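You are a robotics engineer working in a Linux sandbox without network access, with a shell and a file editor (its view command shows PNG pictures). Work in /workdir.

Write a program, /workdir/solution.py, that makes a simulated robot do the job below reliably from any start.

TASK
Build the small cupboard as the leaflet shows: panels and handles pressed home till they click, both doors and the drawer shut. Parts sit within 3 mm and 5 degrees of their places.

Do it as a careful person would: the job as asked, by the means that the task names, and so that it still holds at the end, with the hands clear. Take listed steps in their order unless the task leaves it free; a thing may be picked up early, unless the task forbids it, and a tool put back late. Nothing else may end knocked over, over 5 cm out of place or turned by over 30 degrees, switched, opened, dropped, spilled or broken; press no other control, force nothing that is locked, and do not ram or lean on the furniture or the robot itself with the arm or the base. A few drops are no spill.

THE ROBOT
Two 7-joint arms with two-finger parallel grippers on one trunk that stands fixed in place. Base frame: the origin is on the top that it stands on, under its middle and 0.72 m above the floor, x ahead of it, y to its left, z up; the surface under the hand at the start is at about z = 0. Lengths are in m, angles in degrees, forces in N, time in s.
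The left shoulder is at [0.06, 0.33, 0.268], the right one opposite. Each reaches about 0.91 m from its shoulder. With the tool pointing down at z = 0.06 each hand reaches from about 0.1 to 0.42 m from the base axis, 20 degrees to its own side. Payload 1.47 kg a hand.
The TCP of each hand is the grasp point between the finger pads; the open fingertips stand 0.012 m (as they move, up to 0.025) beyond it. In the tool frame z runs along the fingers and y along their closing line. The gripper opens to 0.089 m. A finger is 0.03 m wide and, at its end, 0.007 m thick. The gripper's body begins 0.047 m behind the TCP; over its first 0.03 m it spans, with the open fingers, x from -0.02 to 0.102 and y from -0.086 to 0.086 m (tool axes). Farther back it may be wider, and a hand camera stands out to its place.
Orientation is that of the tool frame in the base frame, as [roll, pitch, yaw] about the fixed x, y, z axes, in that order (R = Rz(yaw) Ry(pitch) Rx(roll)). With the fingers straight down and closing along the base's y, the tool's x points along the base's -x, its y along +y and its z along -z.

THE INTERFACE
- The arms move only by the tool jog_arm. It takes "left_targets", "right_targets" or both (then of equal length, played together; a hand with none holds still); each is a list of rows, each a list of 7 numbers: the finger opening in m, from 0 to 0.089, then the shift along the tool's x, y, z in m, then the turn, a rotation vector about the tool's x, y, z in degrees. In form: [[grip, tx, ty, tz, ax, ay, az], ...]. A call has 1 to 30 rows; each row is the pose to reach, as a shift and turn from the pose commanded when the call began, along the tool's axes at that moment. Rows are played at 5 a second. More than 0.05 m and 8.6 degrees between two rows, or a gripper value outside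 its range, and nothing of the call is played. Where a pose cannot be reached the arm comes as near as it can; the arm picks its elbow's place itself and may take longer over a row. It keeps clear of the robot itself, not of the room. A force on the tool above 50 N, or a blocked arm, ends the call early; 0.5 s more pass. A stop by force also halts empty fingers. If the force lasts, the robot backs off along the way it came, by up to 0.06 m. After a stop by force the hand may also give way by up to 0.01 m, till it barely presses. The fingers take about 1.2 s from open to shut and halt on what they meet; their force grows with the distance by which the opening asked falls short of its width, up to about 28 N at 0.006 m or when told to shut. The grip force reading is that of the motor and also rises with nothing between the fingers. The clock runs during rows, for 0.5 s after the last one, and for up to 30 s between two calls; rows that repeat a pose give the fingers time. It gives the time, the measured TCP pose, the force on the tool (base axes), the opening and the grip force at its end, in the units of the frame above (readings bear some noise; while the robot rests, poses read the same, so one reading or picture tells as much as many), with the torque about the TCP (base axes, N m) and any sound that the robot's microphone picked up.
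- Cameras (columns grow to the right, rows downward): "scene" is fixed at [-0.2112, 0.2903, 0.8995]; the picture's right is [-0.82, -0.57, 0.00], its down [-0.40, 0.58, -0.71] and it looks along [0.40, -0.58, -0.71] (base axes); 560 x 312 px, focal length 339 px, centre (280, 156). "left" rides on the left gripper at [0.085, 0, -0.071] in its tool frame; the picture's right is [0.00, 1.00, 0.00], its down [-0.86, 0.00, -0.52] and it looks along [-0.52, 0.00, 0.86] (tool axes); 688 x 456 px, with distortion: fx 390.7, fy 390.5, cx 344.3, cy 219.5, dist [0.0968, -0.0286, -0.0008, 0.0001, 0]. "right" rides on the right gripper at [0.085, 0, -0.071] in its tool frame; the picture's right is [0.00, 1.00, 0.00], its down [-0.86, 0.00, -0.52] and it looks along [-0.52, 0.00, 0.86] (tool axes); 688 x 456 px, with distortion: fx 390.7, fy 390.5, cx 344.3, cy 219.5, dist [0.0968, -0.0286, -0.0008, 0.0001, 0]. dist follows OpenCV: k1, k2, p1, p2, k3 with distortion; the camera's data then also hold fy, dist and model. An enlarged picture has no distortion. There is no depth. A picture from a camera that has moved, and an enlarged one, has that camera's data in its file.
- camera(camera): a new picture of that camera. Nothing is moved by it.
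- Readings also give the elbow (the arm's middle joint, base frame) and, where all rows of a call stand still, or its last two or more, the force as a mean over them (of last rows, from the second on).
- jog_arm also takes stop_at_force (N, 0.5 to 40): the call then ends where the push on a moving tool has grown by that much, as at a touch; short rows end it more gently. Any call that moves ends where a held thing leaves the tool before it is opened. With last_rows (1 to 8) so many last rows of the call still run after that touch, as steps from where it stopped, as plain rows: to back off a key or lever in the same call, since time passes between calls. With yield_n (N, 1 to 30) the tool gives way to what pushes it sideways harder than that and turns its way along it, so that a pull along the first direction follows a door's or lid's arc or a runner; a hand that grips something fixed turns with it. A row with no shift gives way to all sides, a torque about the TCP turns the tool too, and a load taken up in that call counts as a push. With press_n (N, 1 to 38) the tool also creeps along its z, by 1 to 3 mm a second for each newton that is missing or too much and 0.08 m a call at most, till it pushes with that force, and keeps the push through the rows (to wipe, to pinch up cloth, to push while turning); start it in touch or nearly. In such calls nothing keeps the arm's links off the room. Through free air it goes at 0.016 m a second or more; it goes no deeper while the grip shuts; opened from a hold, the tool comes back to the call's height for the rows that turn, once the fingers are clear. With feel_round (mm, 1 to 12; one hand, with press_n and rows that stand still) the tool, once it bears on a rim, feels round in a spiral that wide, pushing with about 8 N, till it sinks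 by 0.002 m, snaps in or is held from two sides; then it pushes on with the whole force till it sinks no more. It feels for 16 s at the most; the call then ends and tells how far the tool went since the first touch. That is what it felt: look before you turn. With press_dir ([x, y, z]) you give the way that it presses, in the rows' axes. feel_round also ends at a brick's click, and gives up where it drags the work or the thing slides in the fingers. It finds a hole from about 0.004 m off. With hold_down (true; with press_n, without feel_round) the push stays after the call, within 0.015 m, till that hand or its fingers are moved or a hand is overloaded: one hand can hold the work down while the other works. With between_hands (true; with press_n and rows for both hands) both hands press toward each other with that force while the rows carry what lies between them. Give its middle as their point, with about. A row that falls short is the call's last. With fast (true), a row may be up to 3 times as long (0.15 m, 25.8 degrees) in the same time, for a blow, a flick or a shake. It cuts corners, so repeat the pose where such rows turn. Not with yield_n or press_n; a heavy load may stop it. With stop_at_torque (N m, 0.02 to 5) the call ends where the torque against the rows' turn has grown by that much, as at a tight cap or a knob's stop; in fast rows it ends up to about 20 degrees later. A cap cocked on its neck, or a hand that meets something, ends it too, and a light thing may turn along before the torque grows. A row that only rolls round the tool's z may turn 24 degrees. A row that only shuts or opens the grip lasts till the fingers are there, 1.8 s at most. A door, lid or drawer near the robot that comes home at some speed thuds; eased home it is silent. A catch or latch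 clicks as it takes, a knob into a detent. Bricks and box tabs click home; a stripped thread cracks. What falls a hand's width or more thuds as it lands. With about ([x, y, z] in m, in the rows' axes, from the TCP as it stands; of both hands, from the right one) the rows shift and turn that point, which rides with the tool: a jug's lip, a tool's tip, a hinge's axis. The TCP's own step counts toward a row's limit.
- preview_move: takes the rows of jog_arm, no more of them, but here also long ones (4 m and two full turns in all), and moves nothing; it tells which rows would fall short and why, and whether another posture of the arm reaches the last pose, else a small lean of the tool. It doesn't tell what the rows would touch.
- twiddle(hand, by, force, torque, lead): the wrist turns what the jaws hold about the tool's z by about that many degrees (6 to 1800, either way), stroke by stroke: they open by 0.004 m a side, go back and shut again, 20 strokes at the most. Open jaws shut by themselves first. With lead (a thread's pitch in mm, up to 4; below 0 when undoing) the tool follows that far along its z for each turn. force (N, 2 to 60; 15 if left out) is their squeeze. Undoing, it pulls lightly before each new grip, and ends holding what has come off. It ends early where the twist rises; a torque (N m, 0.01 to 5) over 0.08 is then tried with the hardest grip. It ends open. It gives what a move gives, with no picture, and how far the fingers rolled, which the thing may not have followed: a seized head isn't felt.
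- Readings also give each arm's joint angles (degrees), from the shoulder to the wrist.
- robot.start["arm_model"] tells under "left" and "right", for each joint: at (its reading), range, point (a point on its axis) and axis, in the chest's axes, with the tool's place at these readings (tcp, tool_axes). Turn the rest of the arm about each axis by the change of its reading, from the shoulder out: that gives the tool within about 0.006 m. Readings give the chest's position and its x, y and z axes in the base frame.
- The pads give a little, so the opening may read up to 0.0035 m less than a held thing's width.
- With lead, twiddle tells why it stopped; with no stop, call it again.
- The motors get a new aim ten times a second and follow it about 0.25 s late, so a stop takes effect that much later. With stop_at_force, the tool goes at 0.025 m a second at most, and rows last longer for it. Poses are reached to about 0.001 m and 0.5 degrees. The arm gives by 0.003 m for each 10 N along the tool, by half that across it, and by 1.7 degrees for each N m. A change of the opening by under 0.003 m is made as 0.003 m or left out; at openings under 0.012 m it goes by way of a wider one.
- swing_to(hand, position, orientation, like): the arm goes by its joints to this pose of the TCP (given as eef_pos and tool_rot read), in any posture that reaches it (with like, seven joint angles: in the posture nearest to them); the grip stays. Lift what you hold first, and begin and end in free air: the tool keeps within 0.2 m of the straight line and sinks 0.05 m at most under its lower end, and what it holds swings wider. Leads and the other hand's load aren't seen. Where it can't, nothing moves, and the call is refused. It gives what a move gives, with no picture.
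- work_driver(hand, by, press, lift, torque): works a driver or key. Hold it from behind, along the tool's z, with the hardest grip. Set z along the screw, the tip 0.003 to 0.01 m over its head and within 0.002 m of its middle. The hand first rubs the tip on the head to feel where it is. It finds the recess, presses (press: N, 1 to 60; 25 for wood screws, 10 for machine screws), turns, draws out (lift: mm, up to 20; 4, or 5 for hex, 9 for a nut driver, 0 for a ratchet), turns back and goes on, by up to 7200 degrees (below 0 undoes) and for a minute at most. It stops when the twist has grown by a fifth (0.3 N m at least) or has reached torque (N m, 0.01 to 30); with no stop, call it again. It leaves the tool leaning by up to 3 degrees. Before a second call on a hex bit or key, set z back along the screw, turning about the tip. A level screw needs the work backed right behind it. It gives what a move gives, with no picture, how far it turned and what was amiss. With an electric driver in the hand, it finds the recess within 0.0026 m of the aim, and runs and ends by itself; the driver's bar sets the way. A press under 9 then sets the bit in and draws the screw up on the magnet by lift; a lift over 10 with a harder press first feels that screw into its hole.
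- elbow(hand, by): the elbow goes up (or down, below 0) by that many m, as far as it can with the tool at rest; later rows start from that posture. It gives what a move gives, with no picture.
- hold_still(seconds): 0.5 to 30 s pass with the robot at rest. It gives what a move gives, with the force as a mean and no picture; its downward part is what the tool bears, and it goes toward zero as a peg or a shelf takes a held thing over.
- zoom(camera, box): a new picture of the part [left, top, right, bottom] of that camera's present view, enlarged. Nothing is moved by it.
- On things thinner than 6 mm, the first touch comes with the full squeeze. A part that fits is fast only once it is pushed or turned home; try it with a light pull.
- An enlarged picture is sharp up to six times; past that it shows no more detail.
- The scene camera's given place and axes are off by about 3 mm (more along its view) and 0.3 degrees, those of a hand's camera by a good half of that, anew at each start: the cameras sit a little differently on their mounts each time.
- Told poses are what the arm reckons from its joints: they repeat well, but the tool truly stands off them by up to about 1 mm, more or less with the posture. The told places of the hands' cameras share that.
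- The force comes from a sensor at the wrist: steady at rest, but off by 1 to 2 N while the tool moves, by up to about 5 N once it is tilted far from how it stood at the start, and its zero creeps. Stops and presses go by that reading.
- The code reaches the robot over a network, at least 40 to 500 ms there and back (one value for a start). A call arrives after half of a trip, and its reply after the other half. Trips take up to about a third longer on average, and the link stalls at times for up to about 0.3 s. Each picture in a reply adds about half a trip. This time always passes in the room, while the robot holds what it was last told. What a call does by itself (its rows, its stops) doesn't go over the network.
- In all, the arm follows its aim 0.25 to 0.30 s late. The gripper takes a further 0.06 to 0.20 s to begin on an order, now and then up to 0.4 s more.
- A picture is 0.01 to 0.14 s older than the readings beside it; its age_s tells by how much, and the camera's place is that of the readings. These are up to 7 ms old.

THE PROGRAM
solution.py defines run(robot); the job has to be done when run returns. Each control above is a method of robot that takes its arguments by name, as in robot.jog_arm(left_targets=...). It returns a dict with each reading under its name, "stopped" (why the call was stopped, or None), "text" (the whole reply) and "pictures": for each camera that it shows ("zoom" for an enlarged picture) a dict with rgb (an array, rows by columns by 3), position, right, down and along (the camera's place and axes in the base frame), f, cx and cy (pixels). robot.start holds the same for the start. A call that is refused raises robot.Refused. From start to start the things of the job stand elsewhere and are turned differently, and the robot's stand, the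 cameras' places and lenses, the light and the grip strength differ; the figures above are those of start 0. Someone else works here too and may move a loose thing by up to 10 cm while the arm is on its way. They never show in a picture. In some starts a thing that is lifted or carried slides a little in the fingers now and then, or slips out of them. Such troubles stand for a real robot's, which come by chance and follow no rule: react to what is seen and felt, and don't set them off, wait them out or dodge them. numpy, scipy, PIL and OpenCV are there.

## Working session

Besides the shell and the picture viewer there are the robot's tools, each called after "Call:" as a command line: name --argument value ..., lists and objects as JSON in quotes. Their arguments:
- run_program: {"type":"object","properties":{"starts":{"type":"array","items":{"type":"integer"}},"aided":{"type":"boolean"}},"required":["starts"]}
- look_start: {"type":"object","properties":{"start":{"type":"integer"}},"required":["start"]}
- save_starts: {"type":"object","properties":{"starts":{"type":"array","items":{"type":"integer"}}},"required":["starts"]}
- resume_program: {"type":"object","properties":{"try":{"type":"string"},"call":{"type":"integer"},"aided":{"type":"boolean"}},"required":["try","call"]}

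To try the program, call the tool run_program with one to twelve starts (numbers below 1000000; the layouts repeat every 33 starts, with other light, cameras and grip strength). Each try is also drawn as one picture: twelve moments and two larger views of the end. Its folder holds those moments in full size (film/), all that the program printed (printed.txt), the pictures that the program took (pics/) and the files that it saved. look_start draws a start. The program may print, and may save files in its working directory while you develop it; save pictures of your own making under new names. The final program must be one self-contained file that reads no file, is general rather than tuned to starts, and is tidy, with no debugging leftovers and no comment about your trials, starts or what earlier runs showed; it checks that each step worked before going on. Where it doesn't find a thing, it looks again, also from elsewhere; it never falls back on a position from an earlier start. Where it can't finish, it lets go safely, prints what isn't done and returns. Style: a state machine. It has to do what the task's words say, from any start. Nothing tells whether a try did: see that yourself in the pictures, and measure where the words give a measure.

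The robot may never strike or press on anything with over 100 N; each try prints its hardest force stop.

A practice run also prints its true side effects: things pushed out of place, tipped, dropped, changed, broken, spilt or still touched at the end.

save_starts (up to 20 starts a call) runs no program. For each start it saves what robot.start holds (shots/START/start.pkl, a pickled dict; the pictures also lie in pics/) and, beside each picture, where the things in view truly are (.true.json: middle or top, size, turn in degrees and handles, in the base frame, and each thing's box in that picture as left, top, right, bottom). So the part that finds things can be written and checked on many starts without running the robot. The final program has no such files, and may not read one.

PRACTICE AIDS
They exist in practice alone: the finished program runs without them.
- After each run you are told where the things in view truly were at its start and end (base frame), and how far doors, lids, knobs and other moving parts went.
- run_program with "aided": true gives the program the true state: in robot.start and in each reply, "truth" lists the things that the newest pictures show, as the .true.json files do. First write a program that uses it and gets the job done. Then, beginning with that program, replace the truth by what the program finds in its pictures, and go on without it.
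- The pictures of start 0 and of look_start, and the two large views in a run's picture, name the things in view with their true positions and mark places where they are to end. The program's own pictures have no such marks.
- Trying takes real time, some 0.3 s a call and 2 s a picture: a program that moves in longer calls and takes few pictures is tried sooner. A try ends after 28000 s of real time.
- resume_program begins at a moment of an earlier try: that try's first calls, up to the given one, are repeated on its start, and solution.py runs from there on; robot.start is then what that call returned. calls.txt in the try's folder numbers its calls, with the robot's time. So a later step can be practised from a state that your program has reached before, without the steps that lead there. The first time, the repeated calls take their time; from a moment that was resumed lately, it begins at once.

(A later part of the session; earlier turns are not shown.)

```bash
cd /workdir; sed -n 290,541p src/09_build.py
```

```text
        arm.feel(mm(z=-25) @ arm.aim, 2.5)
        self.let_go(arm)
        raise Trouble(f"the {part.kind.name} lay upside down")

    def drag(self):
        """Pulls a part that no hand can take to where one can, with shut fingers on its top."""
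        part, shape = self.part, self.part.kind.shape
        tops = apply(part.pose, shape.skin[shape.normal @ part.pose[2, :3] > 0.5])
        spot = max(tops, key=lambda top: 2.5 * top[2] - np.linalg.norm((top - part.middle)[:2]))
        for _, run, heading in sorted(self.runs(part), key=by_merit):
            if arm := self.point_at(part, spot, -UP, run, (0, 20, 40), heading):
                part.lost = True
                if arm.feel(mm(z=-17) @ arm.aim, 2.5):
                    arm.slide(mm(z=-1.8) @ arm.aim)
                    arm.feel(frame(run) @ arm.aim, 12, 4 * MM)
                arm.slide(mm(z=20) @ arm.aim)
                part.pose = frame(run) @ part.pose
                raise Trouble(f"the {part.kind.name} lay where no hand could take it")
        raise Impasse(f"no hand can bring the {part.kind.name} to its seat")

    def look_around(self):
        if missing := self.survey(self.troubles[0] % 4):
            raise Trouble("not found: " + ", ".join(missing))
        self.surveyed = True
        return self.choose

    def search(self):
        self.cupboard.seen_by = self.insert.seen_by = None
        self.checked = not self.done
        for thing in self.things:
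            if thing.lost:
                self.find(thing)
        return self.choose

    def measure(self):
        """Has the hand that is to carry the part measure where it comes from and where it goes."""
        move, last = self.move, self.move.then or self.move
        for arm in (self.other(move.arm), move.arm):
            if not arm.lens.calibrated:
                self.calibrate(arm)
        racking = self.pocket_at(move.thing.kind, last.goal) is not None
        for base, arm in ((self.insert, last.arm if racking else move.thing.pocket is not None and move.arm),
                          (self.cupboard, last.final and last.arm)):
            if arm and base.seen_by is not arm:
                vantages = self.vantages(base, [arm]) or self.vantages(base)
                if vantages and base.seen_by is not vantages[0][0]:
                    self.inspect(base, vantages)
                    return self.choose
        return self.fetch

    def fetch(self):
        move = self.move
        turned = inverse(self.cupboard.pose @ self.step.seat) @ move.goal
        self.twin, self.misses = min(move.thing.kind.twins, key=lambda twin: gap(twin, turned)[1]), 0
        self.take(move)
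        return self.present if move.then else self.bring if move.final else self.lay_over

    def present(self):
        """Holds the part out for the other hand to take."""
        arm = self.move.arm
        self.travel(arm, arm.holding(self.move.goal), self.move.putting)
        arm.presenting, self.move = True, self.move.then
        return self.fetch

    def lay_over(self):
        self.put_down(self.move.arm, self.move.goal, self.move.putting)
        return self.choose

    def bring(self):
        arm, step = self.move.arm, self.step
        self.travel(arm, arm.holding(self.seat(step.way[0])), self.move.putting)
        if step.ledge is not None:
            self.sound(arm, self.seat(step.ledge))
        if arm.feel(arm.holding(self.seat(step.way[-1])), 5, 5 * MM):
            return self.realign
        return {CLIP: self.fit_clip, DRAWER: self.slide_drawer}.get(step.kind, self.insert_part)

    def realign(self):
        """After a miss: backs the part out, and measures anew how it is held and where it is to go."""
        arm = self.move.arm
        self.misses += 1
        back = self.seat(self.step.way[0])[:3, 3] - (arm.pose @ arm.load.seat)[:3, 3]
        for share in ([1, 1, 0], [0, 0, 1]) if self.step.kind is DRAWER else ([0, 0, 1], [1, 1, 0]):
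            arm.slide(frame(back * share) @ arm.aim, 0.015)
        self.cupboard.seen_by = None
        if self.misses > (2 if self.step.kind in RACKED else 1):
            raise Trouble(f"the {self.step.kind.name} does not go into its seat")
        self.travel(arm, mm(z=max(0, 130 - self.step.way[0][2, 3] / MM)) @ arm.aim, arm.joints)
        self.look_across(arm)
        if self.step.kind not in (*BOARDS, DRAWER):     # these hide the cupboard from the hand's own camera
            self.inspect(self.cupboard, self.vantages(self.cupboard, [arm]) or self.vantages(self.cupboard))
        return self.bring

    def insert_part(self):
        arm, step = self.move.arm, self.step
        rest = self.lower(arm, self.seat(), AROUND if self.misses else AROUND[:13])
        if rest is None:
            return self.realign
        clicked = step.push and self.press(arm, step.push, rest)
        return self.release if clicked or arm.height(self.seat()) < 3.5 * MM else self.realign

    def fit_clip(self):
        """The clip goes in tipped, till its low end meets the notch's end, and is then brought level."""
        arm, step = self.move.arm, self.step
        side = np.sign(step.seat[0, 3])
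        pivot = step.seat @ mm(18 * side, 0, 13)

        def tipped(x, y, z, angle=8):
            return arm.holding(self.seat(mm(x * side, y, z) @ pivot @ turn("y", angle * side) @ inverse(pivot)))

        for y in (0, 1.3, -1.3, 2.6, -2.6):
            arm.settle(tipped(-4, y, 20))
            rest, arm.heard = arm.force, ""
            if not arm.feel(tipped(-4, y, 2.5), 3):
                break
        else:
            return self.realign
        for x in (0, 2, -2):
            rows = ((-2.5, 8), (-1, 8), (0.3, 8), (1.5, 8), (1.5, 6), (1.5, 4), (1, 2), (0.5, 0), (0, 0), (0, 0))
            arm.jog([tipped(x + ahead, y, 2.5, angle) for ahead, angle in rows], stop_at_force=8)
            arm.feel(tipped(x, y, -2, 0), 4)
            if arm.height(self.seat()) < 3.5 * MM:
                self.press(arm, step.push, rest)
                return self.release
            arm.trace([tipped(x, y, 7, 0), tipped(-4, y, 7), tipped(-4, y, 2.5)], 3 * MM)
        return self.realign

    def slide_drawer(self):
        """The drawer's back passes between shelf and top, and then between the sides. Where it catches,
        force and torque tell on which side."""
        arm, cupboard, aside = self.move.arm, self.cupboard.pose, np.zeros(3)
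        depth = DRAWER.shape.bounds[1, 1]

        def back():
            return apply(inverse(cupboard) @ arm.pose @ arm.load.seat, (0, depth, 0.026))

        def with_back_at(y):
            return arm.holding(self.seat(frame(aside) @ shift(0, y - depth - self.step.seat[1, 3], 1.5 * MM)))

        y = -0.062
        for _ in range(14):
            arm.settle(with_back_at(y - 3 * MM))
            force, torque = arm.force, arm.torque
            if not arm.nudge(with_back_at(max(y + 8 * MM, -0.036))):
                break
            lever = arm.pose[:3, 3] - apply(cupboard, back())
            push = (arm.force - force) @ cupboard[:3, :3]
            x, _, z = np.cross(Y, (arm.torque - torque + np.cross(lever, arm.force - force)) @ cupboard[:3, :3]) / -push[1]
            y = back()[1]
            arm.slide(with_back_at(y - 3 * MM))
            aside += MM * (1.3 * np.sign(x) * X if y > -0.051 and abs(x) > 0.045 else Z * (2 if z > -0.01 else -1.5))
        else:
            return self.realign
        arm.nudge(with_back_at((self.step.short @ self.step.seat)[1, 3] + depth), 5 * MM, 2)
        return self.release if back()[1] > -0.02 else self.realign

    def release(self):
        arm, step = self.move.arm, self.step
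        self.placed = arm.load.thing
        self.placed.pose = arm.pose @ arm.load.seat if step.kind is DRAWER else self.cupboard.pose @ step.seat
        if "snap" in arm.heard and step.push or step.kind in DOORS:
            self.count_in()
        self.let_go(arm)
        return self.choose

    def press_home(self):
        """Presses with shut fingers on a part that has not clicked in the hand."""
        for spot in self.step.spots:
            if arm := self.point_at(self.placed, apply(self.placed.pose, np.array(spot) * MM), -UP):
                rest, arm.heard = arm.force, ""
                if arm.feel(mm(z=-20) @ arm.aim, 4):
                    self.press(arm, HARDEST, rest)
                if "snap" in arm.heard:
                    self.count_in()
                arm.slide(mm(z=15) @ arm.aim)
                if not self.placed:
                    return self.choose
        self.placed.lost, self.placed = True, None
        raise Trouble(f"the {self.step.kind.name} does not click")

    def shut(self):
        """Pushes a door or the drawer to."""
        step, part, way = self.step, self.placed, self.cupboard.pose[:3, 1]
        step.pokes += 1
        for spot in np.roll(step.spots, step.pokes // 2, 0) * MM:
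            run = apply(self.cupboard.pose @ step.seat - part.pose, spot) @ way
            solid = distances(spot[None], part.kind.shape.solids).min() < 4 * MM
            if arm := solid and self.point_at(part, apply(part.pose, spot), way, run * way, (0, 12, 25, 45, 65)):
                if not arm.nudge(frame(way * (12 * MM + run - 4 * MM)) @ arm.aim, 6 * MM, 2):
                    arm.nudge(frame(way * (4 + 2 * step.pokes + 4 * (step.kind is DRAWER)) * MM) @ arm.aim)
                arm.slide(frame(-way * 0.015) @ arm.aim, 2 * MM)
                break
        self.count_in()
        return self.choose

    def count_in(self):
        """Books the placed part as one of the cupboard's."""
        print(f"The {self.step.kind.name} is in.")
        self.things.remove(self.placed)
        self.done.append(self.steps.pop(0))
        self.cupboard.kind, self.placed, self.checked = assembly(self.done), None, False

    def check(self):
        """Looks where the cupboard stands, and after work on its front whether doors and drawer are shut."""
        cupboard, arm, last = self.cupboard, self.move.arm, self.done[-1].kind
        front = last in (*DOORS, CLIP, DRAWER) and (self.vantages(cupboard, [arm], sides=FRONT)
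                                                    or self.vantages(cupboard, sides=FRONT))
        view = self.inspect(cupboard, front or self.vantages(cupboard, [arm]) or self.vantages(cupboard))
        for step in [step for step in self.done if front and not step.push]:
            group = [step] + [other for other in self.done if other.kind is CLIP and gap(other.seat, step.seat)[0] < 0.09
                              and step.kind in DOORS]
            kind = Kind(step.kind.name, joined([(each.kind, inverse(step.seat) @ each.seat) for each in group], 3))
            rest, seat = assembly([other for other in self.done if other not in group]), cupboard.pose @ step.seat
            others = np.vstack([self.blockers(cupboard), moved(rest.shape.solids, cupboard.pose)])
            freedom = (0.03, 1, 0.03, 0, 0, 0) if step.kind is DRAWER else (0.03, 0.03, 0.03, 0, 0, 1.5)
            merit, pose = locate(kind.shape, seat, [view], others, freedom, seat @ mm(37 * np.sign(step.seat[0, 3])))
            ajar = step.spots[0][1] * MM - apply(inverse(seat) @ pose, np.array(step.spots[0]) * MM)[1]
            gone = merit < 0.4 and len(group) == 1
            if gone or merit > 0.55 and ajar > (2 + 0.7 * step.pokes) * MM:
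                self.things.append(Thing(step.kind if gone else kind, pose, lost=gone))
                self.placed, cupboard.kind = None if gone else self.things[-1], rest
                self.done.remove(step)
                self.steps.insert(0, step)
                raise Trouble(f"the {step.kind.name} " + ("is not in its seat" if gone else "stands ajar"))
        self.checked = True
        return self.choose

    def recover(self):
        """Puts back what a hand holds, or lays it aside if that has failed."""
        self.left.presenting = self.right.presenting = False
        for arm in self.arms:
            if arm.load and arm.load.origin is None:
                self.lay_aside(arm)
            elif arm.load:
                origin, arm.load.origin = arm.load.origin, None
                self.put_down(arm, origin)
        return self.choose

    def finish(self):
        self.left.presenting = self.right.presenting = False
        for action, arm in product((self.lay_aside, self.park), self.arms):
            with suppress(Trouble, Slip):
                if arm.load or action == self.park:
                    action(arm)
        if self.steps:
            print("Not done:", ", ".join(step.kind.name for step in self.steps))
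        else:
            print("The cupboard is built." if self.checked else "The cupboard is built, but could not be looked over.")


def run(robot):
    Builder(robot).run()
```

```bash
cd /workdir; cat dev/hooks.py; cat dev/sim.py; cat dev/t46.py; cat dev/t48.py; cat dev/mk.sh dev/s.sh dev/sub.py; cat dev/faults.py
```

```text
# ======== dev hooks
import pickle, time, sys, traceback
np.set_printoptions(precision=1,suppress=True,linewidth=200)
LOG=[]; CLOCK=[0]; TRUTH=[None]; VERB=[1]
def show(T): return '%.1f %.1f %.1f y%.1f t%.1f'%(*(T[:3,3]*1000),yaw_of(T),tilt_of(T))
def d6(T): return '%s %s'%(T[:3,3]*1000,np.degrees(rotation_vector(T)))
class Spy:
    def __init__(s,r): s.r=r; s.start=r.start; s.Refused=r.Refused; s.n=0; s.last={}
    def __getattr__(s,name):
        def f(**k):
            try: x=getattr(s.r,name)(**k)
            except s.r.Refused as e: print('   REFUSED',name,str(e)[:100],np.int32(k.get('like',0)),np.int32(s.last.get(k.get('hand','left')+'_joint angles',0)),[f.name for f in traceback.extract_stack()][-9:-4]); raise
            s.n+=1; CLOCK[0]=x.get('clock',CLOCK[0]); CLOCK[1:]=[s.n]
            if 'left_joint angles' in x: s.last=x
            if x.get('truth'): TRUTH[0]=x['truth']
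            return x
        return f
_call=Arm._call
def call(s,control,**k):
    n=len(s.heard)
    try: _call(s,control,**k)
    finally:
        st=[f.name for f in traceback.extract_stack()]; who=[n for n in st if n in('press','lower','fit_clip','slide_drawer','press_home','shut','put_down','sound','drag','upend')]
        new=len(s.heard)>n
        if who and ('press' in who or who[-1] in('fit_clip','slide_drawer','upend','drag') or 'feel' in st or 'nudge' in st) or s.stopped or new:
            print('   #%d %s %s z%.1f F%s w%.1f %s %s'%(CLOCK[1],s.side[0],who[-1] if who else st[-4],s.pose[2,3]*1000,s.force,s.width*1000,(s.stopped or '').replace('stopped in row','row').replace(' (%s hand)'%s.side,'').split('changed by as')[0].replace('the force on the tool ','F')[:70],s.heard[n:] or ''),*(['T',s.torque*100,s.pose[:2,3]*1000] if 'nudge' in st else []))
Arm._call=call
_view=World.view
def view(s,arm,points=None):
    v=_view(s,arm,points); v.n=len(LOG); who=[f.name for f in traceback.extract_stack()][-4:-1]
    LOG.append(dict(n=v.n,call=CLOCK[1],who=who,side=arm.side,pose=arm.pose,width=arm.width,png=cv2.imencode('.png',v.rgb)[1],told=v.told,f=v.focal,centre=v.centre,blind=cv2.imencode('.png',np.uint8(v.blind))[1],lens=(arm.lens.mount.copy(),arm.lens.balance),truth=TRUTH[0],
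        load=arm.load and (arm.load.thing.kind.name,arm.load.seat),things=[(t.kind.name,t.pose) for t in s.standing()],members=[('plinth',np.eye(4))]+[(d.kind.name,d.seat) for d in s.done],fits=[]))
    return v
World.view=view
_fit=fit
def fit(shape,pose,views,*a,**k):
    T,q=_fit(shape,pose,views,*a,**k); who=traceback.extract_stack()[-2].name
    if who=='calibrate': print('  v%d %s %s q%.2f'%(views[-1].n,who,d6(inverse(pose)@T),q),views[0].lens.mount*1000)
    return T,q
def kind_name(shape): return next((k.name for k in globals().values() if isinstance(k,Kind) and k.shape is shape),'insert' if len(set(shape.colour))>1 and 'grey' in shape.colour else 'cupboard')
_locate=locate
def locate(shape,pose,views,*a,**k):
    q,T=_locate(shape,pose,views,*a,**k); who=traceback.extract_stack()[-2].name
    for v in views: LOG[v.n]['fits'].append((T,q,pose,kind_name(shape)))
    if who!='observe': print('  v%d %s %s %s q%.2f'%(views[-1].n,who,kind_name(shape),d6(inverse(pose)@T),q))
    return q,T
_seek=seek
def seek(shape,near,radius,views,*a,**k):
    q,T=_seek(shape,near,radius,views,*a,**k)
    if T is not None:
        for v in views: LOG[v.n]['fits'].append((T,q,T,kind_name(shape)))
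    print('  v%d seek %s %s q%.2f'%(views[-1].n,kind_name(shape),T is not None and show(T),q)); return q,T
_lying=lying
def lying(kind,near,views,*a):
    q,T=_lying(kind,near,views,*a)
    for v in views: LOG[v.n]['fits'].append((T,q,T,kind.name))
    print('  v%d lying %s %s q%.2f'%(views[-1].n,kind.name,show(T),q)); return q,T
def against_truth(s,thing,T):
    key={'cupboard':'plinth','left door':'pink','right door':'pink'}.get(thing.kind.name,thing.kind.name)
    c=apply(T,[0,0,0] if thing is s.cupboard else thing.kind.shape.middle); tt=min([t for t in TRUTH[0] or [] if key in t['name']],key=lambda t:np.linalg.norm(c-t['centre']),default=None)
    return '' if tt is None else 'err %s %.1f'%((T[:3,:3].T@(c-tt['centre']))[:2]*1000,(yaw_of(T)-tt['yaw']+45)%90-45)+(' tilt %.0f/%.0f'%(tilt_of(T),tt['tilt']) if tt['tilt']>3 else '')
_observe=Sight.observe
def observe(s,thing,arm,*a):
    old=thing.pose; r=_observe(s,thing,arm,*a); T,q,*_=LOG[-1]['fits'][-1]
    print('  v%d %s observe %s %s q%.2f %s %s'%(len(LOG)-1,arm.side[0],thing.kind.name,d6(inverse(old)@T),q,against_truth(s,thing,T),'' if r else 'NOT SEEN')); return r
Sight.observe=observe
_confirm=Sight.confirm
def confirm(s,thing,*a):
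    r=_confirm(s,thing,*a); print('  confirm',thing.kind.name,r,show(thing.pose),thing.pocket is not None,against_truth(s,thing,thing.pose)); return r
Sight.confirm=confirm
_cand=Sight.candidates
def candidates(s,kinds,views,*a,**k):
    r=_cand(s,kinds,views,*a,**k); print('  v%d cand'%views[-1].n,' | '.join('%.2f %s %.0f,%.0f,%.0f'%(m,t.kind.name[:6],*t.pose[:2,3]*1000,yaw_of(t.pose))+('t%.0f'%tilt_of(t.pose) if tilt_of(t.pose)>1 else '') for m,t in r[:5])); return r
Sight.candidates=candidates
_plan=Planner.plan
def plan(s,thing,step):
    m=_plan(s,thing,step)
    if m is None: print('#%d t%.0f NOPLAN here %d'%(CLOCK[1],CLOCK[0],len(s.holds(thing,thing.pose)))); return
    print('#%d t%.0f PLAN %s %s g%d cost %.1f final %s q %s -> %s'%(CLOCK[1],CLOCK[0],m.thing.kind.name,m.arm.side,[g is m.grasp for g in m.thing.kind.grasps].index(True),m.cost,m.final,np.int32(m.taking),np.int32(m.putting)),*(['THEN g%d'%[g is m.then.grasp for g in m.thing.kind.grasps].index(True)] if m.then else [])); return m
Planner.plan=plan
_height=Arm.height
_sound=Hands.sound
def sound(s,arm,ledge):
    old=arm.load.seat; _sound(s,arm,ledge); print('      sounded %.1f applied %.1f'%(SOUND[0]*1000,gap(old,arm.load.seat)[0]*1000))
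Hands.sound=sound
SOUND=[0]
_feel=Arm.feel
def feel(s,*a,**k):
    r=_feel(s,*a,**k); f=sys._getframe(1)
    if f.f_code.co_name=='lower': print('      h%.1f (%.1f %.1f)'%(s.height(f.f_locals['goal'])*1000,f.f_locals['x'],f.f_locals['y']))
    if f.f_code.co_name=='sound': SOUND[0]=s.height(f.f_locals['ledge'])
    return r
Arm.feel=feel
_run=run
def run(robot):
    t=time.time(); c=time.process_time(); real=sys.stdout; sys.stdout=open('out.txt','w',buffering=1)
    try: _run(Spy(robot))
    except Exception: traceback.print_exc(file=sys.stdout)
    finally:
        pickle.dump(LOG,open('log.pkl','wb')); print('END calls',CLOCK[1],'clock %.0f real %.0f cpu %.0f views %d'%(CLOCK[0],time.time()-t,time.process_time()-c,len(LOG)))
        sys.stdout=real; L=open('out.txt').read().splitlines(); print('in',sum(' is in.' in l for l in L),'troubles',sum('Trouble' in l for l in L),L[-2][:90],L[-1][4:])
# ---- checkpoints for resume_program
import io, os
def _ids():
    g={'K'+k.name:k for k in globals().values() if isinstance(k,Kind)}
    g.update({'P%d'%i:p for i,(k,p) in enumerate(POCKETS)}); return g
def save_state(b):
    ids={id(v):k for k,v in _ids().items()}
    class P(pickle.Pickler):
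        def persistent_id(s,o):
            if isinstance(o,Spy): return 'robot'
            if isinstance(o,Kind): return 'Kplinth' if o.name=='cupboard' else 'K'+o.name
            if isinstance(o,Step): return 'step'
            if isinstance(o,Counter): return 'counter'
            return ids.get(id(o))
        def reducer_override(s,o):
            if type(o).__name__ in('Thing','Arm','Lens','Load','Grasp','Move'): return dict,(),None,None,iter([('_cls',type(o).__name__),*o.__dict__.items()])
            return NotImplemented
    d={k:v for k,v in b.__dict__.items() if k not in('move','parked','done','meeting','failures','part')}; d['_arm']=b.move and b.move.arm.side; d['_n']=len(b.steps); d['_parked']=[b.parked[a] for a in b.arms]
    P(open('state_%d.pkl'%CLOCK[1],'wb')).dump(d)
def load_state(b,robot,path):
    ids=_ids(); ids['robot']=robot; ids['step']=None; ids['counter']=Counter()
    class U(pickle.Unpickler):
        def persistent_load(s,k): return ids[k]
    memo={}
    def conv(o):
        if id(o) in memo: return memo[id(o)]
        if isinstance(o,dict) and '_cls' in o:
            r=memo[id(o)]=object.__new__(globals()[o['_cls']]); r.__dict__.update({k:conv(v) for k,v in o.items() if k!='_cls'}); return r
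        if isinstance(o,(list,tuple)): return type(o)(conv(x) for x in o)
        return o
    raw=U(open(path,'rb')).load(); d={k:conv(v) for k,v in raw.items()}
    n=d.pop('_n'); d.pop('_parked'); side=d.pop('_arm',None); k=len(b.steps)-n; d['done'],d['steps']=b.steps[:k],b.steps[k:]; d['troubles']=Counter(); d['surveyed']=True
    fresh=b.arms; parked=[b.parked[a] for a in fresh]; b.__dict__.update(d); b.parked=dict(zip(b.arms,parked))
    for a,f in zip(b.arms,fresh): a.__dict__={**f.__dict__,**a.__dict__,'heard':''}
    b.move=Move(None,getattr(b,side or 'left'),None,None,None,None,0)
    if b.done: b.cupboard.kind=assembly(b.done)
_choose=Builder.choose
def choose(s):
    if s.surveyed and not any(a.load for a in s.arms): save_state(s)
    return _choose(s)
Builder.choose=choose
RESUME=None
_init=Builder.__init__
def init(s,robot):
    if not RESUME: return _init(s,robot)
    now=robot.start; robot.start=pickle.load(open('/workdir/shots/0/start.pkl','rb')); _init(s,robot); robot.start=now
    load_state(s,robot,RESUME); robot.n=int(RESUME.split('_')[-1][:-4]); CLOCK[1:]=[robot.n]
Builder.__init__=init
_check=Builder.check
def check(s):
    name=s.done[-1].kind.name; r=_check(s); T=TRUTH[0] or []
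    p=[t for t in T if 'plinth' in t['name']]
    if p:
        P=flat(*p[0]['centre'][:2],p[0]['yaw']); print('   truth: cup',(s.cupboard.pose-P)[:2,3]*1000,'%.1f'%wrap(yaw_of(s.cupboard.pose)-yaw_of(P)),'|',' | '.join('%s %s y%d t%d'%(t['name'].replace('small ','').replace('cupboard ','')[:9],apply(inverse(P),t['centre'])*1000,wrap(t['yaw']-p[0]['yaw']),t['tilt']) for t in T if np.linalg.norm(np.subtract(t['centre'],p[0]['centre'])[:2])<.11 and (name.replace('left ','').replace('right ','') in t['name'] or 'pink' in t['name'] and abs(wrap(t['yaw']-p[0]['yaw']))>1)))
    if len(s.done)>=STOP.get(START(),STOP.get(0,99)): return None
    return r
Builder.check=check
# ---- injected faults: FAULTS[start or 0][number of done steps] = ('drop', share) | ('slide', x, z, angle) | ('cup', x, y, yaw)
FAULTS={}; STOP={}
def START(): return int(os.getcwd().split('start')[-1]) if 'start' in os.getcwd() else FAULTS.get('start',0)
def fault(s,kind):
    F=FAULTS.get(START(),FAULTS.get(0,{})); f=F.get(len(s.done))
    if f and f[0]==kind: print('FAULT',f); return F.pop(len(s.done))[1:]
_take=Hands.take
def take(s,m):
    if m.final and (f:=fault(s,'slide')):
        off=mm(f[0],0,-f[1])@turn('y',f[2]); real=m.grasp; m.grasp=replace(real,tool=real.tool@off); _take(s,m); m.grasp=real; m.arm.load.seat=off@m.arm.load.seat
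    else: _take(s,m)
Hands.take=take
_bring=Builder.bring
def bring(s):
    arm=s.move.arm
    if f:=fault(s,'drop'):
        goal=arm.holding(s.seat(s.step.way[0])); t=arm.load.thing; P=frame(arm.aim[:3,3]+f[0]*(goal-arm.aim)[:3,3],arm.aim[:3,:3])@turn('z',f[2] if len(f)>2 else 0); P[2,3]+=f[1]-lowest(moved(arm.hand(),P))
        while clearance(moved(arm.hand(),P),s.obstacles(arm,planning=True))<.03 and P[2,3]<.5: P[2,3]+=.01
        if not s.follow(arm,[P],arm.hand(),s.obstacles(arm,planning=True)): P=goal
        s.travel(arm,P); arm.load=None; arm.grip(.05); arm.grip(0); t.lost=True; raise Trouble('dropped on purpose')
    if f:=fault(s,'cup'): s.cupboard.pose=s.cupboard.pose@flat(f[0]*MM,f[1]*MM,f[2])
    return _bring(s)
Builder.bring=bring
# sim.py RUN CALL [nsteps]: kinematic dry run from a checkpoint
exec(open('/workdir/dev/dry.py').read().split("if __name__=='__main__':\n    for n")[0])
import io
H=open('/workdir/dev/hooks.py').read()
class Spy: pass
exec(H[H.index('def _ids'):H.index('_choose=')])
def sim(run,call):
    r=Sim(0); b=Dry(r); load_state(b,r,glob.glob(f'/workdir/runs/{run}*/state_{call}.pkl')[0]); b.robot=r; r.bind(b); b.out=''; b.dropped=set(); b.views=0; b.slow=0
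    for a in b.arms: a.robot=r
    return b
def go(b,n=1):
    k=len(b.done)+n; state=b.choose
    while state and len(b.done)<k:
        try: state=state()
        except (Trouble,Slip) as t:
            print('Trouble',t,'|',' > '.join(f.name for f in traceback.extract_tb(sys.exc_info()[2])[1:])); b.tb=sys.exc_info()[2]; b.troubles[len(b.done)]+=t.weight
            if b.move: b.failures[b.move.thing,b.move.arm,b.move.grasp]+=1
            state=b.recover if b.troubles[len(b.done)]<6 else None
    print(b.out,b.robot.notes)
if __name__=='__main__' and len(sys.argv)>2: go(sim(*sys.argv[1:3]),*map(int,sys.argv[3:]))
exec(open('/workdir/dev/sim.py').read().split("if __name__=='__main__' and len")[0])
b=sim('036_start285',563); th=[t for t in b.things if t.kind is b.step.kind][0]; m=b.plan(th,b.step); arm=m.arm
print([(t.kind.name,np.int32(t.middle*1000)) for t in b.things]); print([np.int32(a.joints) for a in b.arms],[np.int32(b.parked[a]) for a in b.arms])
_route=World.route
def route(s,arm,end,obstacles):
    hand=arm.hand(); print('route',arm.side,np.int32(arm.joints),np.int32(end),np.int32(arm.frames(end)[7][:3,3]*1000))
    for q in (arm.joints,end):
        print([c for c in (1.8,1.4,1,.7,.5,.3) if arm.fits(q,hand,obstacles,c)], clearance(moved(hand,arm.frames(q)[7]),obstacles), clearance(arm.links(q,1),obstacles))
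    return _route(s,arm,end,obstacles)
World.route=route
try: b.approach(arm,th,m.grasp,m.taking)
except Trouble as e: print(e)
print(b.clearings(th))
World.route=_route
ob=b.obstacles(arm); end=np.array([62,9,45,99,-6,74,18.]); q0=arm.joints
for a,e in ((q0,b.parked[arm]),(b.parked[arm],end),(np.array([0,-19,0,124,0,74,0.]),end)):
    arm.joints=a; t=time.time()
    try: print(np.int32(World.route(b,arm,e,ob)))
    except Trouble as x: print(x)
    print(time.time()-t)
exec(open('/workdir/dev/sbench.py').read().split("if __name__=='__main__' and len(sys.argv)>3")[0])
kind,guess,views,others,truth=case('/workdir/dev/searches/%s.pkl'%sys.argv[1]); shape=kind.shape; print(np.int32(guess[:3,3]*1000),truth)
_hunt=hunt; _doubted=doubted
def hunt(*a,**k):
    r=_hunt(*a,**k); print('hunt',len(a[1]),np.int32(apply(r[0],shape.middle)*1000),int(tilt_of(r[0])),'%.3f'%a[2](np.array(r[:1]))[0]); return r
def doubted(shape,m,T,o):
    r=_doubted(shape,m,T,o); print('   %.2f>%.2f'%(m,r[0]),np.int32(apply(T,shape.middle)*1000),int(tilt_of(T)),end=';'); return r
m,T=pinpoint(shape,guess,float(sys.argv[2]),views,others,False)
ims=[]
for v in views:
    im=v.rgb[:,:,::-1].copy(); draw(v,shape,T,im=im,colour=(0,0,255)); ims.append(im)
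sheet(ims,3,.6)
#!/bin/bash
# mk.sh : dev build ; mk.sh final : clean build ; mk.sh RUNPREFIX CALL : dev build that resumes from runs/RUN*/state_CALL.pkl
cd /workdir
if [ "$1" = final ]; then cat src/0*.py > solution.py; else cat src/0*.py dev/hooks.py > solution.py
if [ -n "$2" ]; then echo "RESUME='$(ls /workdir/runs/$1*/state_$2.pkl)'" >> solution.py; tail -1 solution.py; fi; fi
python -m py_compile solution.py && rm -rf __pycache__ && wc -l solution.py
#!/bin/bash
# s.sh RUN : short story of the troubles in a run
f=$(ls -d /workdir/runs/$1*)/out.txt
grep -E 'FAULT|Trouble|^  confirm|PLAN|is in\.|drag|REFUSED|applied [1-9]|Traceback|Error|NOT SEEN' $f | sed -E 's/^#([0-9]+) t[0-9]+ PLAN .* (l|r)[a-z]+ g([0-9]+) cost ([0-9.]+) final (.).*\] ?(THEN )?(g[0-9]+)?$/\2\3=\7\5/; s/=T/F/; s/=F/>/; s/^The (.*) is in\./[\1]/; s/Trouble: (the )?/!/; s/ of the fingers//; s/dropped on purpose.//; s/^  confirm [a-z ]+(True|False) ([-0-9]+)\.. ([-0-9]+)\.. ([-0-9]+)\.. y\S+ t([0-9]+)\.. \S+/@\1(\2,\3,\4 t\5)/; s/.*sounded .* applied/slid/; s/.*observe (.*) \[.*\] \[.*q(\S+) .*NOT SEEN/?\2/; s/^ +#([0-9]+) . drag z([0-9.]+) F(\[.*\]).*/drag\2\3/' | uniq | tr -s ' ' | tr '\n' ' ' | sed -E 's/\] ([lr][0-9]+F )*\[/, /g' | fold -w 4000; echo
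def sub(f,a,b,c=1):
    f='/workdir/'+f; s=open(f).read(); assert s.count(a)>=1,(f,a); assert c!=1 or s.count(a)==1,('several',f,a); open(f,'w').write(s.replace(a,b))
# faults.py seed ndrops nslides start.. : prints a FAULTS line
import sys,numpy as np
r=np.random.default_rng(int(sys.argv[1])); F={}
for s in map(int,sys.argv[4:]):
    ks=r.permutation(14); n,m=int(sys.argv[2]),int(sys.argv[3])
    F[s]={int(k):('drop',round(r.uniform(.15,1.0),2),.15,int(r.uniform(-40,40))) for k in ks[:n]}
    for k in ks[n:n+m]:
        deep={5:4,6:4,7:2,11:3,12:3,13:5}.get(int(k),18)
        F[s][int(k)]=('slide',round(r.uniform(-3,3),1),round(r.uniform(.3,1)*deep,1),round(r.uniform(-3,3),1))
print('FAULTS=%r'%F)
```

```bash
cd /workdir; cat dev/dry.py; cat dev/drops.py; cat dev/t38.py; cat dev/state.py; df -h /workdir | tail -1; ls runs | tail -20
```

```text
# kinematic dry run of the whole Builder; perception stubbed by truth
exec(open('/workdir/dev/t13.py').read().split("if __name__")[0])
import traceback
DROP=os.environ.get('DROP')
class Sim(FakeRobot):
    def __init__(s,start):
        super().__init__(start); s.t=0; s.n=0; s.notes=[]; s.grasps={}; s.vias=0
    def bind(s,b): s.b=b; s.q={a.side:a.joints.copy() for a in b.arms}; s.cmd={a.side:a.pose.copy() for a in b.arms}; s.w={a.side:a.width for a in b.arms}; s.arm={a.side:a for a in b.arms}
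    def reply(s,side,pose):
        s.n+=1
        return {f'{side}_eef_pos':pose[:3,3],f'{side}_tool_rot':Rotation.from_matrix(pose[:3,:3]).as_euler('xyz',degrees=True),f'{side}_joint angles':s.q[side],f'{side}_width':s.w[side],f'{side}_ft_force':np.zeros(3),f'{side}_torque':np.zeros(3)}
    def ik(s,a,q,T):
        for _ in range(25):
            F=a.frames(q); e=np.r_[(T-F[7])[:3,3],.3*rotation_vector(T@inverse(F[7]))]
            if np.abs(e).max()<2e-4: break
            ax=np.array([f[:3,2-k%2] for k,f in enumerate(F[:7])])*a.signs[:,None]
            J=np.c_[np.cross(ax,F[7][:3,3]-np.array([f[:3,3] for f in F[:7]])),.3*ax].T
            d=J.T@np.linalg.solve(J@J.T+1e-4*np.eye(6),e)
            J=J*~(((q<=a.limits[0]-5)&(d<0))|((q>=a.limits[1]+5)&(d>0))); d=J.T@np.linalg.solve(J@J.T+1e-4*np.eye(6),e)
            q=np.clip(q+np.clip(np.degrees(d),-10,10),a.limits[0]-5,a.limits[1]+5)
        return q,np.abs(e).max()
    def note(s,x):
        x+=' in '+'>'.join(f.name for f in traceback.extract_stack() if f.filename=='<string>' and f.name not in('note','_call','jog','jog_arm','run','<module>','one'))+' '+s.b.step.kind.name if s.b.steps else ''
        if x not in s.notes: s.notes.append(x)
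    def jog_arm(s,left_targets=None,right_targets=None,**k):
        side='left' if left_targets else 'right'; rows=left_targets or right_targets; a=s.arm[side]; base=s.cmd[side]; prev=base; Q=[]
        for r in rows:
            T=base@twist(np.r_[r[1:4],np.radians(r[4:7])]); d,an=gap(prev,T); assert d<=.05 and an<=8.6,(d,an); prev=T
            s.q[side],e=s.ik(a,s.q[side],T); Q.append(s.q[side]); s.t+=max(.2,d/.025 if 'stop_at_force' in k else 0)
            if e>.002: s.note('SHORT')
        if not a.fits(np.array(Q),a.hand(),s.b.obstacles(a,[s.b.move.thing] if s.b.move else []),0): s.note('LINKS')
        s.cmd[side]=T; s.t+=.9; s.w[side]=max(rows[-1][0],s.grasps[side].width if s.grasps.get(side) else 0)
        return s.reply(side,T)
    def swing_to(s,hand,position,orientation,like):
        if s.arm[hand].load: s.high=max(getattr(s,'high',0),position[2]); s.tilt=max(getattr(s,'tilt',0),180-tilt_of(s.arm[hand].frames(np.array(like))[7]))
        s.t+=1.2+np.abs(s.q[hand]-like).max()/70; s.q[hand]=np.array(like); s.cmd[hand]=frame(position,Rotation.from_euler('xyz',orientation,degrees=True).as_matrix()); return s.reply(hand,s.cmd[hand])
locate=lambda shape,guess,*a:(1,guess)
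class Dry(Builder):
    def view(s,*a,**k): s.robot.t+=1; s.views+=1
    def observe(s,thing,arm,*a): s.view(); s.note(thing,thing.pose,arm); return True
    def calibrate(s,arm):
        v,t=max([(s.vantages(t,[arm]),t) for t in s.standing() if t is s.cupboard or t.kind in BOARDS],key=lambda o:(min(len(o[0]),3),o[1] is s.cupboard))
        if len(v)<3: s.robot.note('CAL%d'%len(v))
        s.circle(v,None,4); arm.lens.calibrated=True
    def check(s):
        if s.done[-1].kind in(*DOORS,CLIP,DRAWER) and not s.vantages(s.cupboard,sides=FRONT): s.robot.note('NOFRONT')
        if s.done[-1].kind in(RIGHT_DOOR,DRAWER):
            for st in s.done[3:5]:
                g=[st]+[o for o in s.done if o.kind is CLIP and gap(o.seat,st.seat)[0]<.09]
                t=Thing(Kind('d',joined([(m.kind,inverse(st.seat)@m.seat) for m in g])),s.cupboard.pose@st.seat); s.spread=lambda *a,**k:1/0; full=s.cupboard.kind; s.cupboard.kind=assembly([o for o in s.done if o not in g])
                try:
                    for sp in st.spots[:len(g)]: s.point_at(t,apply(t.pose,np.array(sp)*MM),t.pose[:3,1],0,(0,12,25,45,65))
                    s.robot.note('NODOORPOKE')
                except ZeroDivisionError: pass
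                del s.spread; s.cupboard.kind=full
        if s.done[-1].kind is DRAWER:
            v=s.vantages(s.cupboard,[s.move.arm],sides=FRONT) or s.vantages(s.cupboard,sides=FRONT)
            if v: c=inverse(s.cupboard.pose)@v[0][1]@CAMERA; s.out+='F%d(%.0f,%.0f)'%(len(v),180-tilt_of(c),np.degrees(np.arctan2(c[0,3],-c[1,3])))
        return super().check()
    def point_at(s,*a):
        r=super().point_at(*a)
        if r is None and a[0].kind is DRAWER: s.robot.note('NOPOKE')
        return r
    def recover(s): s.robot.notes.append('  at '+' > '.join(f.name for f in traceback.extract_tb(s.tb))); return super().recover()
    def look_around(s):
        s.overview(); W=s.W; s.things,s.insert,s.cupboard,s.fixed,s.floor,s.bare=W.things,W.insert,W.cupboard,W.fixed,W.floor,W.bare
        for t in s.things:
            if t.kind in BOARDS: s.look(*s.vantages(t)[0])
        s.surveyed=True; return s.choose
    def choose(s):
        while s.surveyed and s.steps and not s.count(s.step.kind): s.done.append(s.steps.pop(0)); s.cupboard.kind=assembly(s.done); s.out+='? '
        if s.surveyed and s.steps and DROP and len(s.done) not in s.dropped and not s.placed and s.checked and not s.cramped():
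            s.dropped.add(len(s.done)); th=next(t for t in s.things if t.kind is s.step.kind); rng=s.random; a,b=th.middle,s.cupboard.middle; R=th.kind.rests(); old=th.pose,th.pocket; th.pocket=None
            for _ in range(50):
                p=a+rng.uniform()*(b-a)+rng.normal(size=3)*.05; th.pose=th.kind.laid(R[rng.integers(len(R))] if th.kind not in(SHELF,TOP,DRAWER) else np.eye(4),p,rng.uniform(0,360))
                if p[0]>.1 and clearance(th.solids,np.vstack([s.blockers(th),*[x.links(s.parked[x])[:1] for x in s.arms]]))>.003:
                    if not s.plan(th,s.step): s.out+='X'; continue
                    break
            else: th.pose,th.pocket=old
        return super().choose()
    def take(s,m):
        s.robot.grasps[m.arm.side]=m.grasp; super().take(m); s.out+=m.arm.side[0].upper()+('%.0f'%(m.grasp.cost*10) if m.grasp.cost else '')+('cup(%.0f,%.0f)'%(gap(m.goal,m.thing.pose)[0]*1000,gap(m.goal,m.thing.pose)[1]) if m.thing is s.cupboard else '')+(' ' if m.final else '=' if m.then else '>')
    def let_go(s,arm): s.robot.grasps[arm.side]=None; super().let_go(arm)
    def lower(s,arm,goal,shifts=None): arm.settle(arm.holding(mm(z=14)@goal)); arm.feel(arm.holding(goal)); return np.zeros(3)
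    def press(s,arm,*a): s.robot.t+=5; arm.heard='snap'; return True
    def route(s,*a):
        t=time.time(); r=super().route(*a); s.robot.vias+=len(r)-2; s.slow=max(s.slow,time.time()-t); return r
def one(n,verbose=False,jitter=0):
    global print
    W=world_of(n%33)
    if W is None: print(n,'incomplete'); return
    if n>=33:
        rng=np.random.default_rng(n)
        for t in W.things:
            if t.pocket is None and t.kind not in(INSERT,LEAFLET):
                for k in range(20):
                    old=t.pose; c=frame(t.middle*[1,1,0]); t.pose=shift(*rng.uniform(-.05,.05,2))@c@turn('z',rng.uniform(-30,30))@inverse(c)@old
                    if clearance(t.solids,np.vstack([o.solids for o in W.things if o is not t]))>.015 and min(np.linalg.norm((t.middle-a.shoulder)[:2]) for a in W.arms)>(.19 if t.kind in BOARDS else .115) and t.middle[0]>.1: break
                    t.pose=old
    r=Sim(n%33); b=Dry(r); b.W=W; b.robot=r; r.bind(b); b.out=''; b.dropped=set(); b.views=0; b.slow=0; t0=time.time()
    import builtins; msgs=[]; print=lambda *a,**k:(msgs.append(' '.join(map(str,a))),setattr(b,'tb',sys.exc_info()[2]))
    try: b.run()
    except Exception: msgs.append('Trouble '+traceback.format_exc()[-600:])
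    print=builtins.print
    b.out+=' z%.2f t%.0f'%(r.high,r.tilt); print('%2d %s| left %d calls %d t%.0f views %d vias %d slow %.1f cpu %.0f'%(n,b.out,len(b.steps),r.n,r.t,b.views,r.vias,b.slow,time.time()-t0),*['\n      '+m for m in dict.fromkeys(r.notes+[m for m in msgs if 'Trouble' in m])],flush=True)
    return b
if __name__=='__main__':
    for n in map(int,sys.argv[1:]): one(n)
# drops.py seed n step.. : can the planner recover a part dropped on the table?
exec(open('/workdir/dev/t13.py').read().split("if __name__")[0])
def scene(s,k):
    W=world_of(s); steps=steps_of_leaflet()
    for st in steps[:k]:
        th=next((t for t in W.things if t.kind is st.kind),None)
        if th: W.things.remove(th)
    if k: W.cupboard.kind=assembly(steps[:k])
    W.cupboard.seen_by=W.left
    return W,steps[k],next((t for t in W.things if t.kind is steps[k].kind),None)
def dropped(seed,k,r=None):
    rng=np.random.default_rng([seed,k])
    while True:
        s=int(rng.integers(33)); W,st,th=scene(s,k)
        if th is None or W.cramped(st)>0 or least(W.seats(th,st))==np.inf: continue
        a,b=th.middle,W.cupboard.middle; th.pocket=None; R=th.kind.rests(.05); j=rng.integers(len(R)) if r is None else r%len(R)
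        for _ in range(20):
            p=a+rng.uniform()*(b-a)+rng.normal(size=3)*.05; th.pose=th.kind.laid(R[j],p,rng.uniform(0,360))
            if p[0]>.02 and clearance(th.solids,np.vstack([W.blockers(th),*[x.links(W.parked[x])[:1] for x in W.arms]]))>.003: return s,W,st,th,j
def updesc(T):
    u=T[2,:3]; i=np.argmax(np.abs(u)); return '+-'[int(u[i]<0)]+'xyz'[i]
if __name__=='__main__':
  seed,n=int(sys.argv[1]),int(sys.argv[2])
  for k in map(int,sys.argv[3:]):
    for i in range(n):
        s,W,st,th,j=dropped(seed+i,k,i); t0=time.time(); out='%d/%d L%d %s up%s at %.2f,%.2f gap%.0f: '%(k,seed+i,s,th.kind.name,updesc(th.pose),*th.middle[:2],1000*clearance(th.solids,W.blockers(th))); W.make_way=lambda *a:None
        try:
            for hop in range(5):
                m=W.plan(th,st)
                if m is None: raise Trouble()
                out+='%s%d(%.1f)'%(m.arm.side[0].upper(),th.kind.grasps.index(m.grasp),m.grasp.cost)
                if m.then: m=m.then; out+='=%s%d'%(m.arm.side[0].upper(),th.kind.grasps.index(m.grasp))
                if m.final: break
                th.pose,th.pocket=m.goal,W.pocket_at(th.kind,m.goal); out+='>%s>'%('pocket' if th.pocket is not None else updesc(th.pose))
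        except Trouble as e: out+='FAIL here=%d'%len(W.holds(th,th.pose))
        print(out,'%.0fs'%(time.time()-t0),flush=True)
# t38.py RUN CALL : rescue offers
exec(open('/workdir/dev/state.py').read())
t=time.time()
for k in (TALL_BACK,TALL_SIDE,LOW_SIDE,LEFT_DOOR,SHELF,TOP,CLIP,HANDLE,DRAWER): print(k.name,len(spare_grasps(k)),'%.1f'%(time.time()-t),end='; ')
for run,call in zip(sys.argv[1::2],sys.argv[2::2]):
    b=state(run,call); part=min([t for t in b.things if t.kind is b.step.kind],key=lambda t:t.pocket is not None); t=time.time()
    down=[g for g in spare_grasps(part.kind) if (part.pose@g.tool)[2,2]<0]; H=b.holds(part,part.pose,among=down); others=b.blockers(part)
    O=[(c-0.5*(r:=clearance(moved(hand_solids(g.opening),part.pose@g.tool@BACKING),others,.006))/MM,r*1000,a.side,np.int32(g.tool[:3,3]*1000),np.round((part.pose@g.tool)[:3,2],1)) for (a,g),(c,q) in H.items()]
    print('\n',len(down),len(H),'%.1fs'%(time.time()-t)); [print(o) for o in sorted(O,key=by_merit)[:4]]
exec(open('/workdir/dev/lg.py').read().split("if __name__")[0])
import io,os,traceback
H=open('/workdir/dev/hooks.py').read()
class Spy: pass
exec(H[H.index('def _ids'):H.index('_choose=')])
def state(run,call):
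    r=FakeRobot(0); b=Builder(r); load_state(b,r,glob.glob(f'/workdir/runs/{run}*/state_{call}.pkl')[0]); return b
/dev/vda        252G  8.1G   74G  10% /
034_start257
034_start258
034_start259
034_start260
034_start261
034_start262
034_start263
035_start255
036_start264
036_start267
036_start269
036_start272
036_start274
036_start276
036_start277
036_start280
036_start282
036_start284
036_start285
036_start288
```

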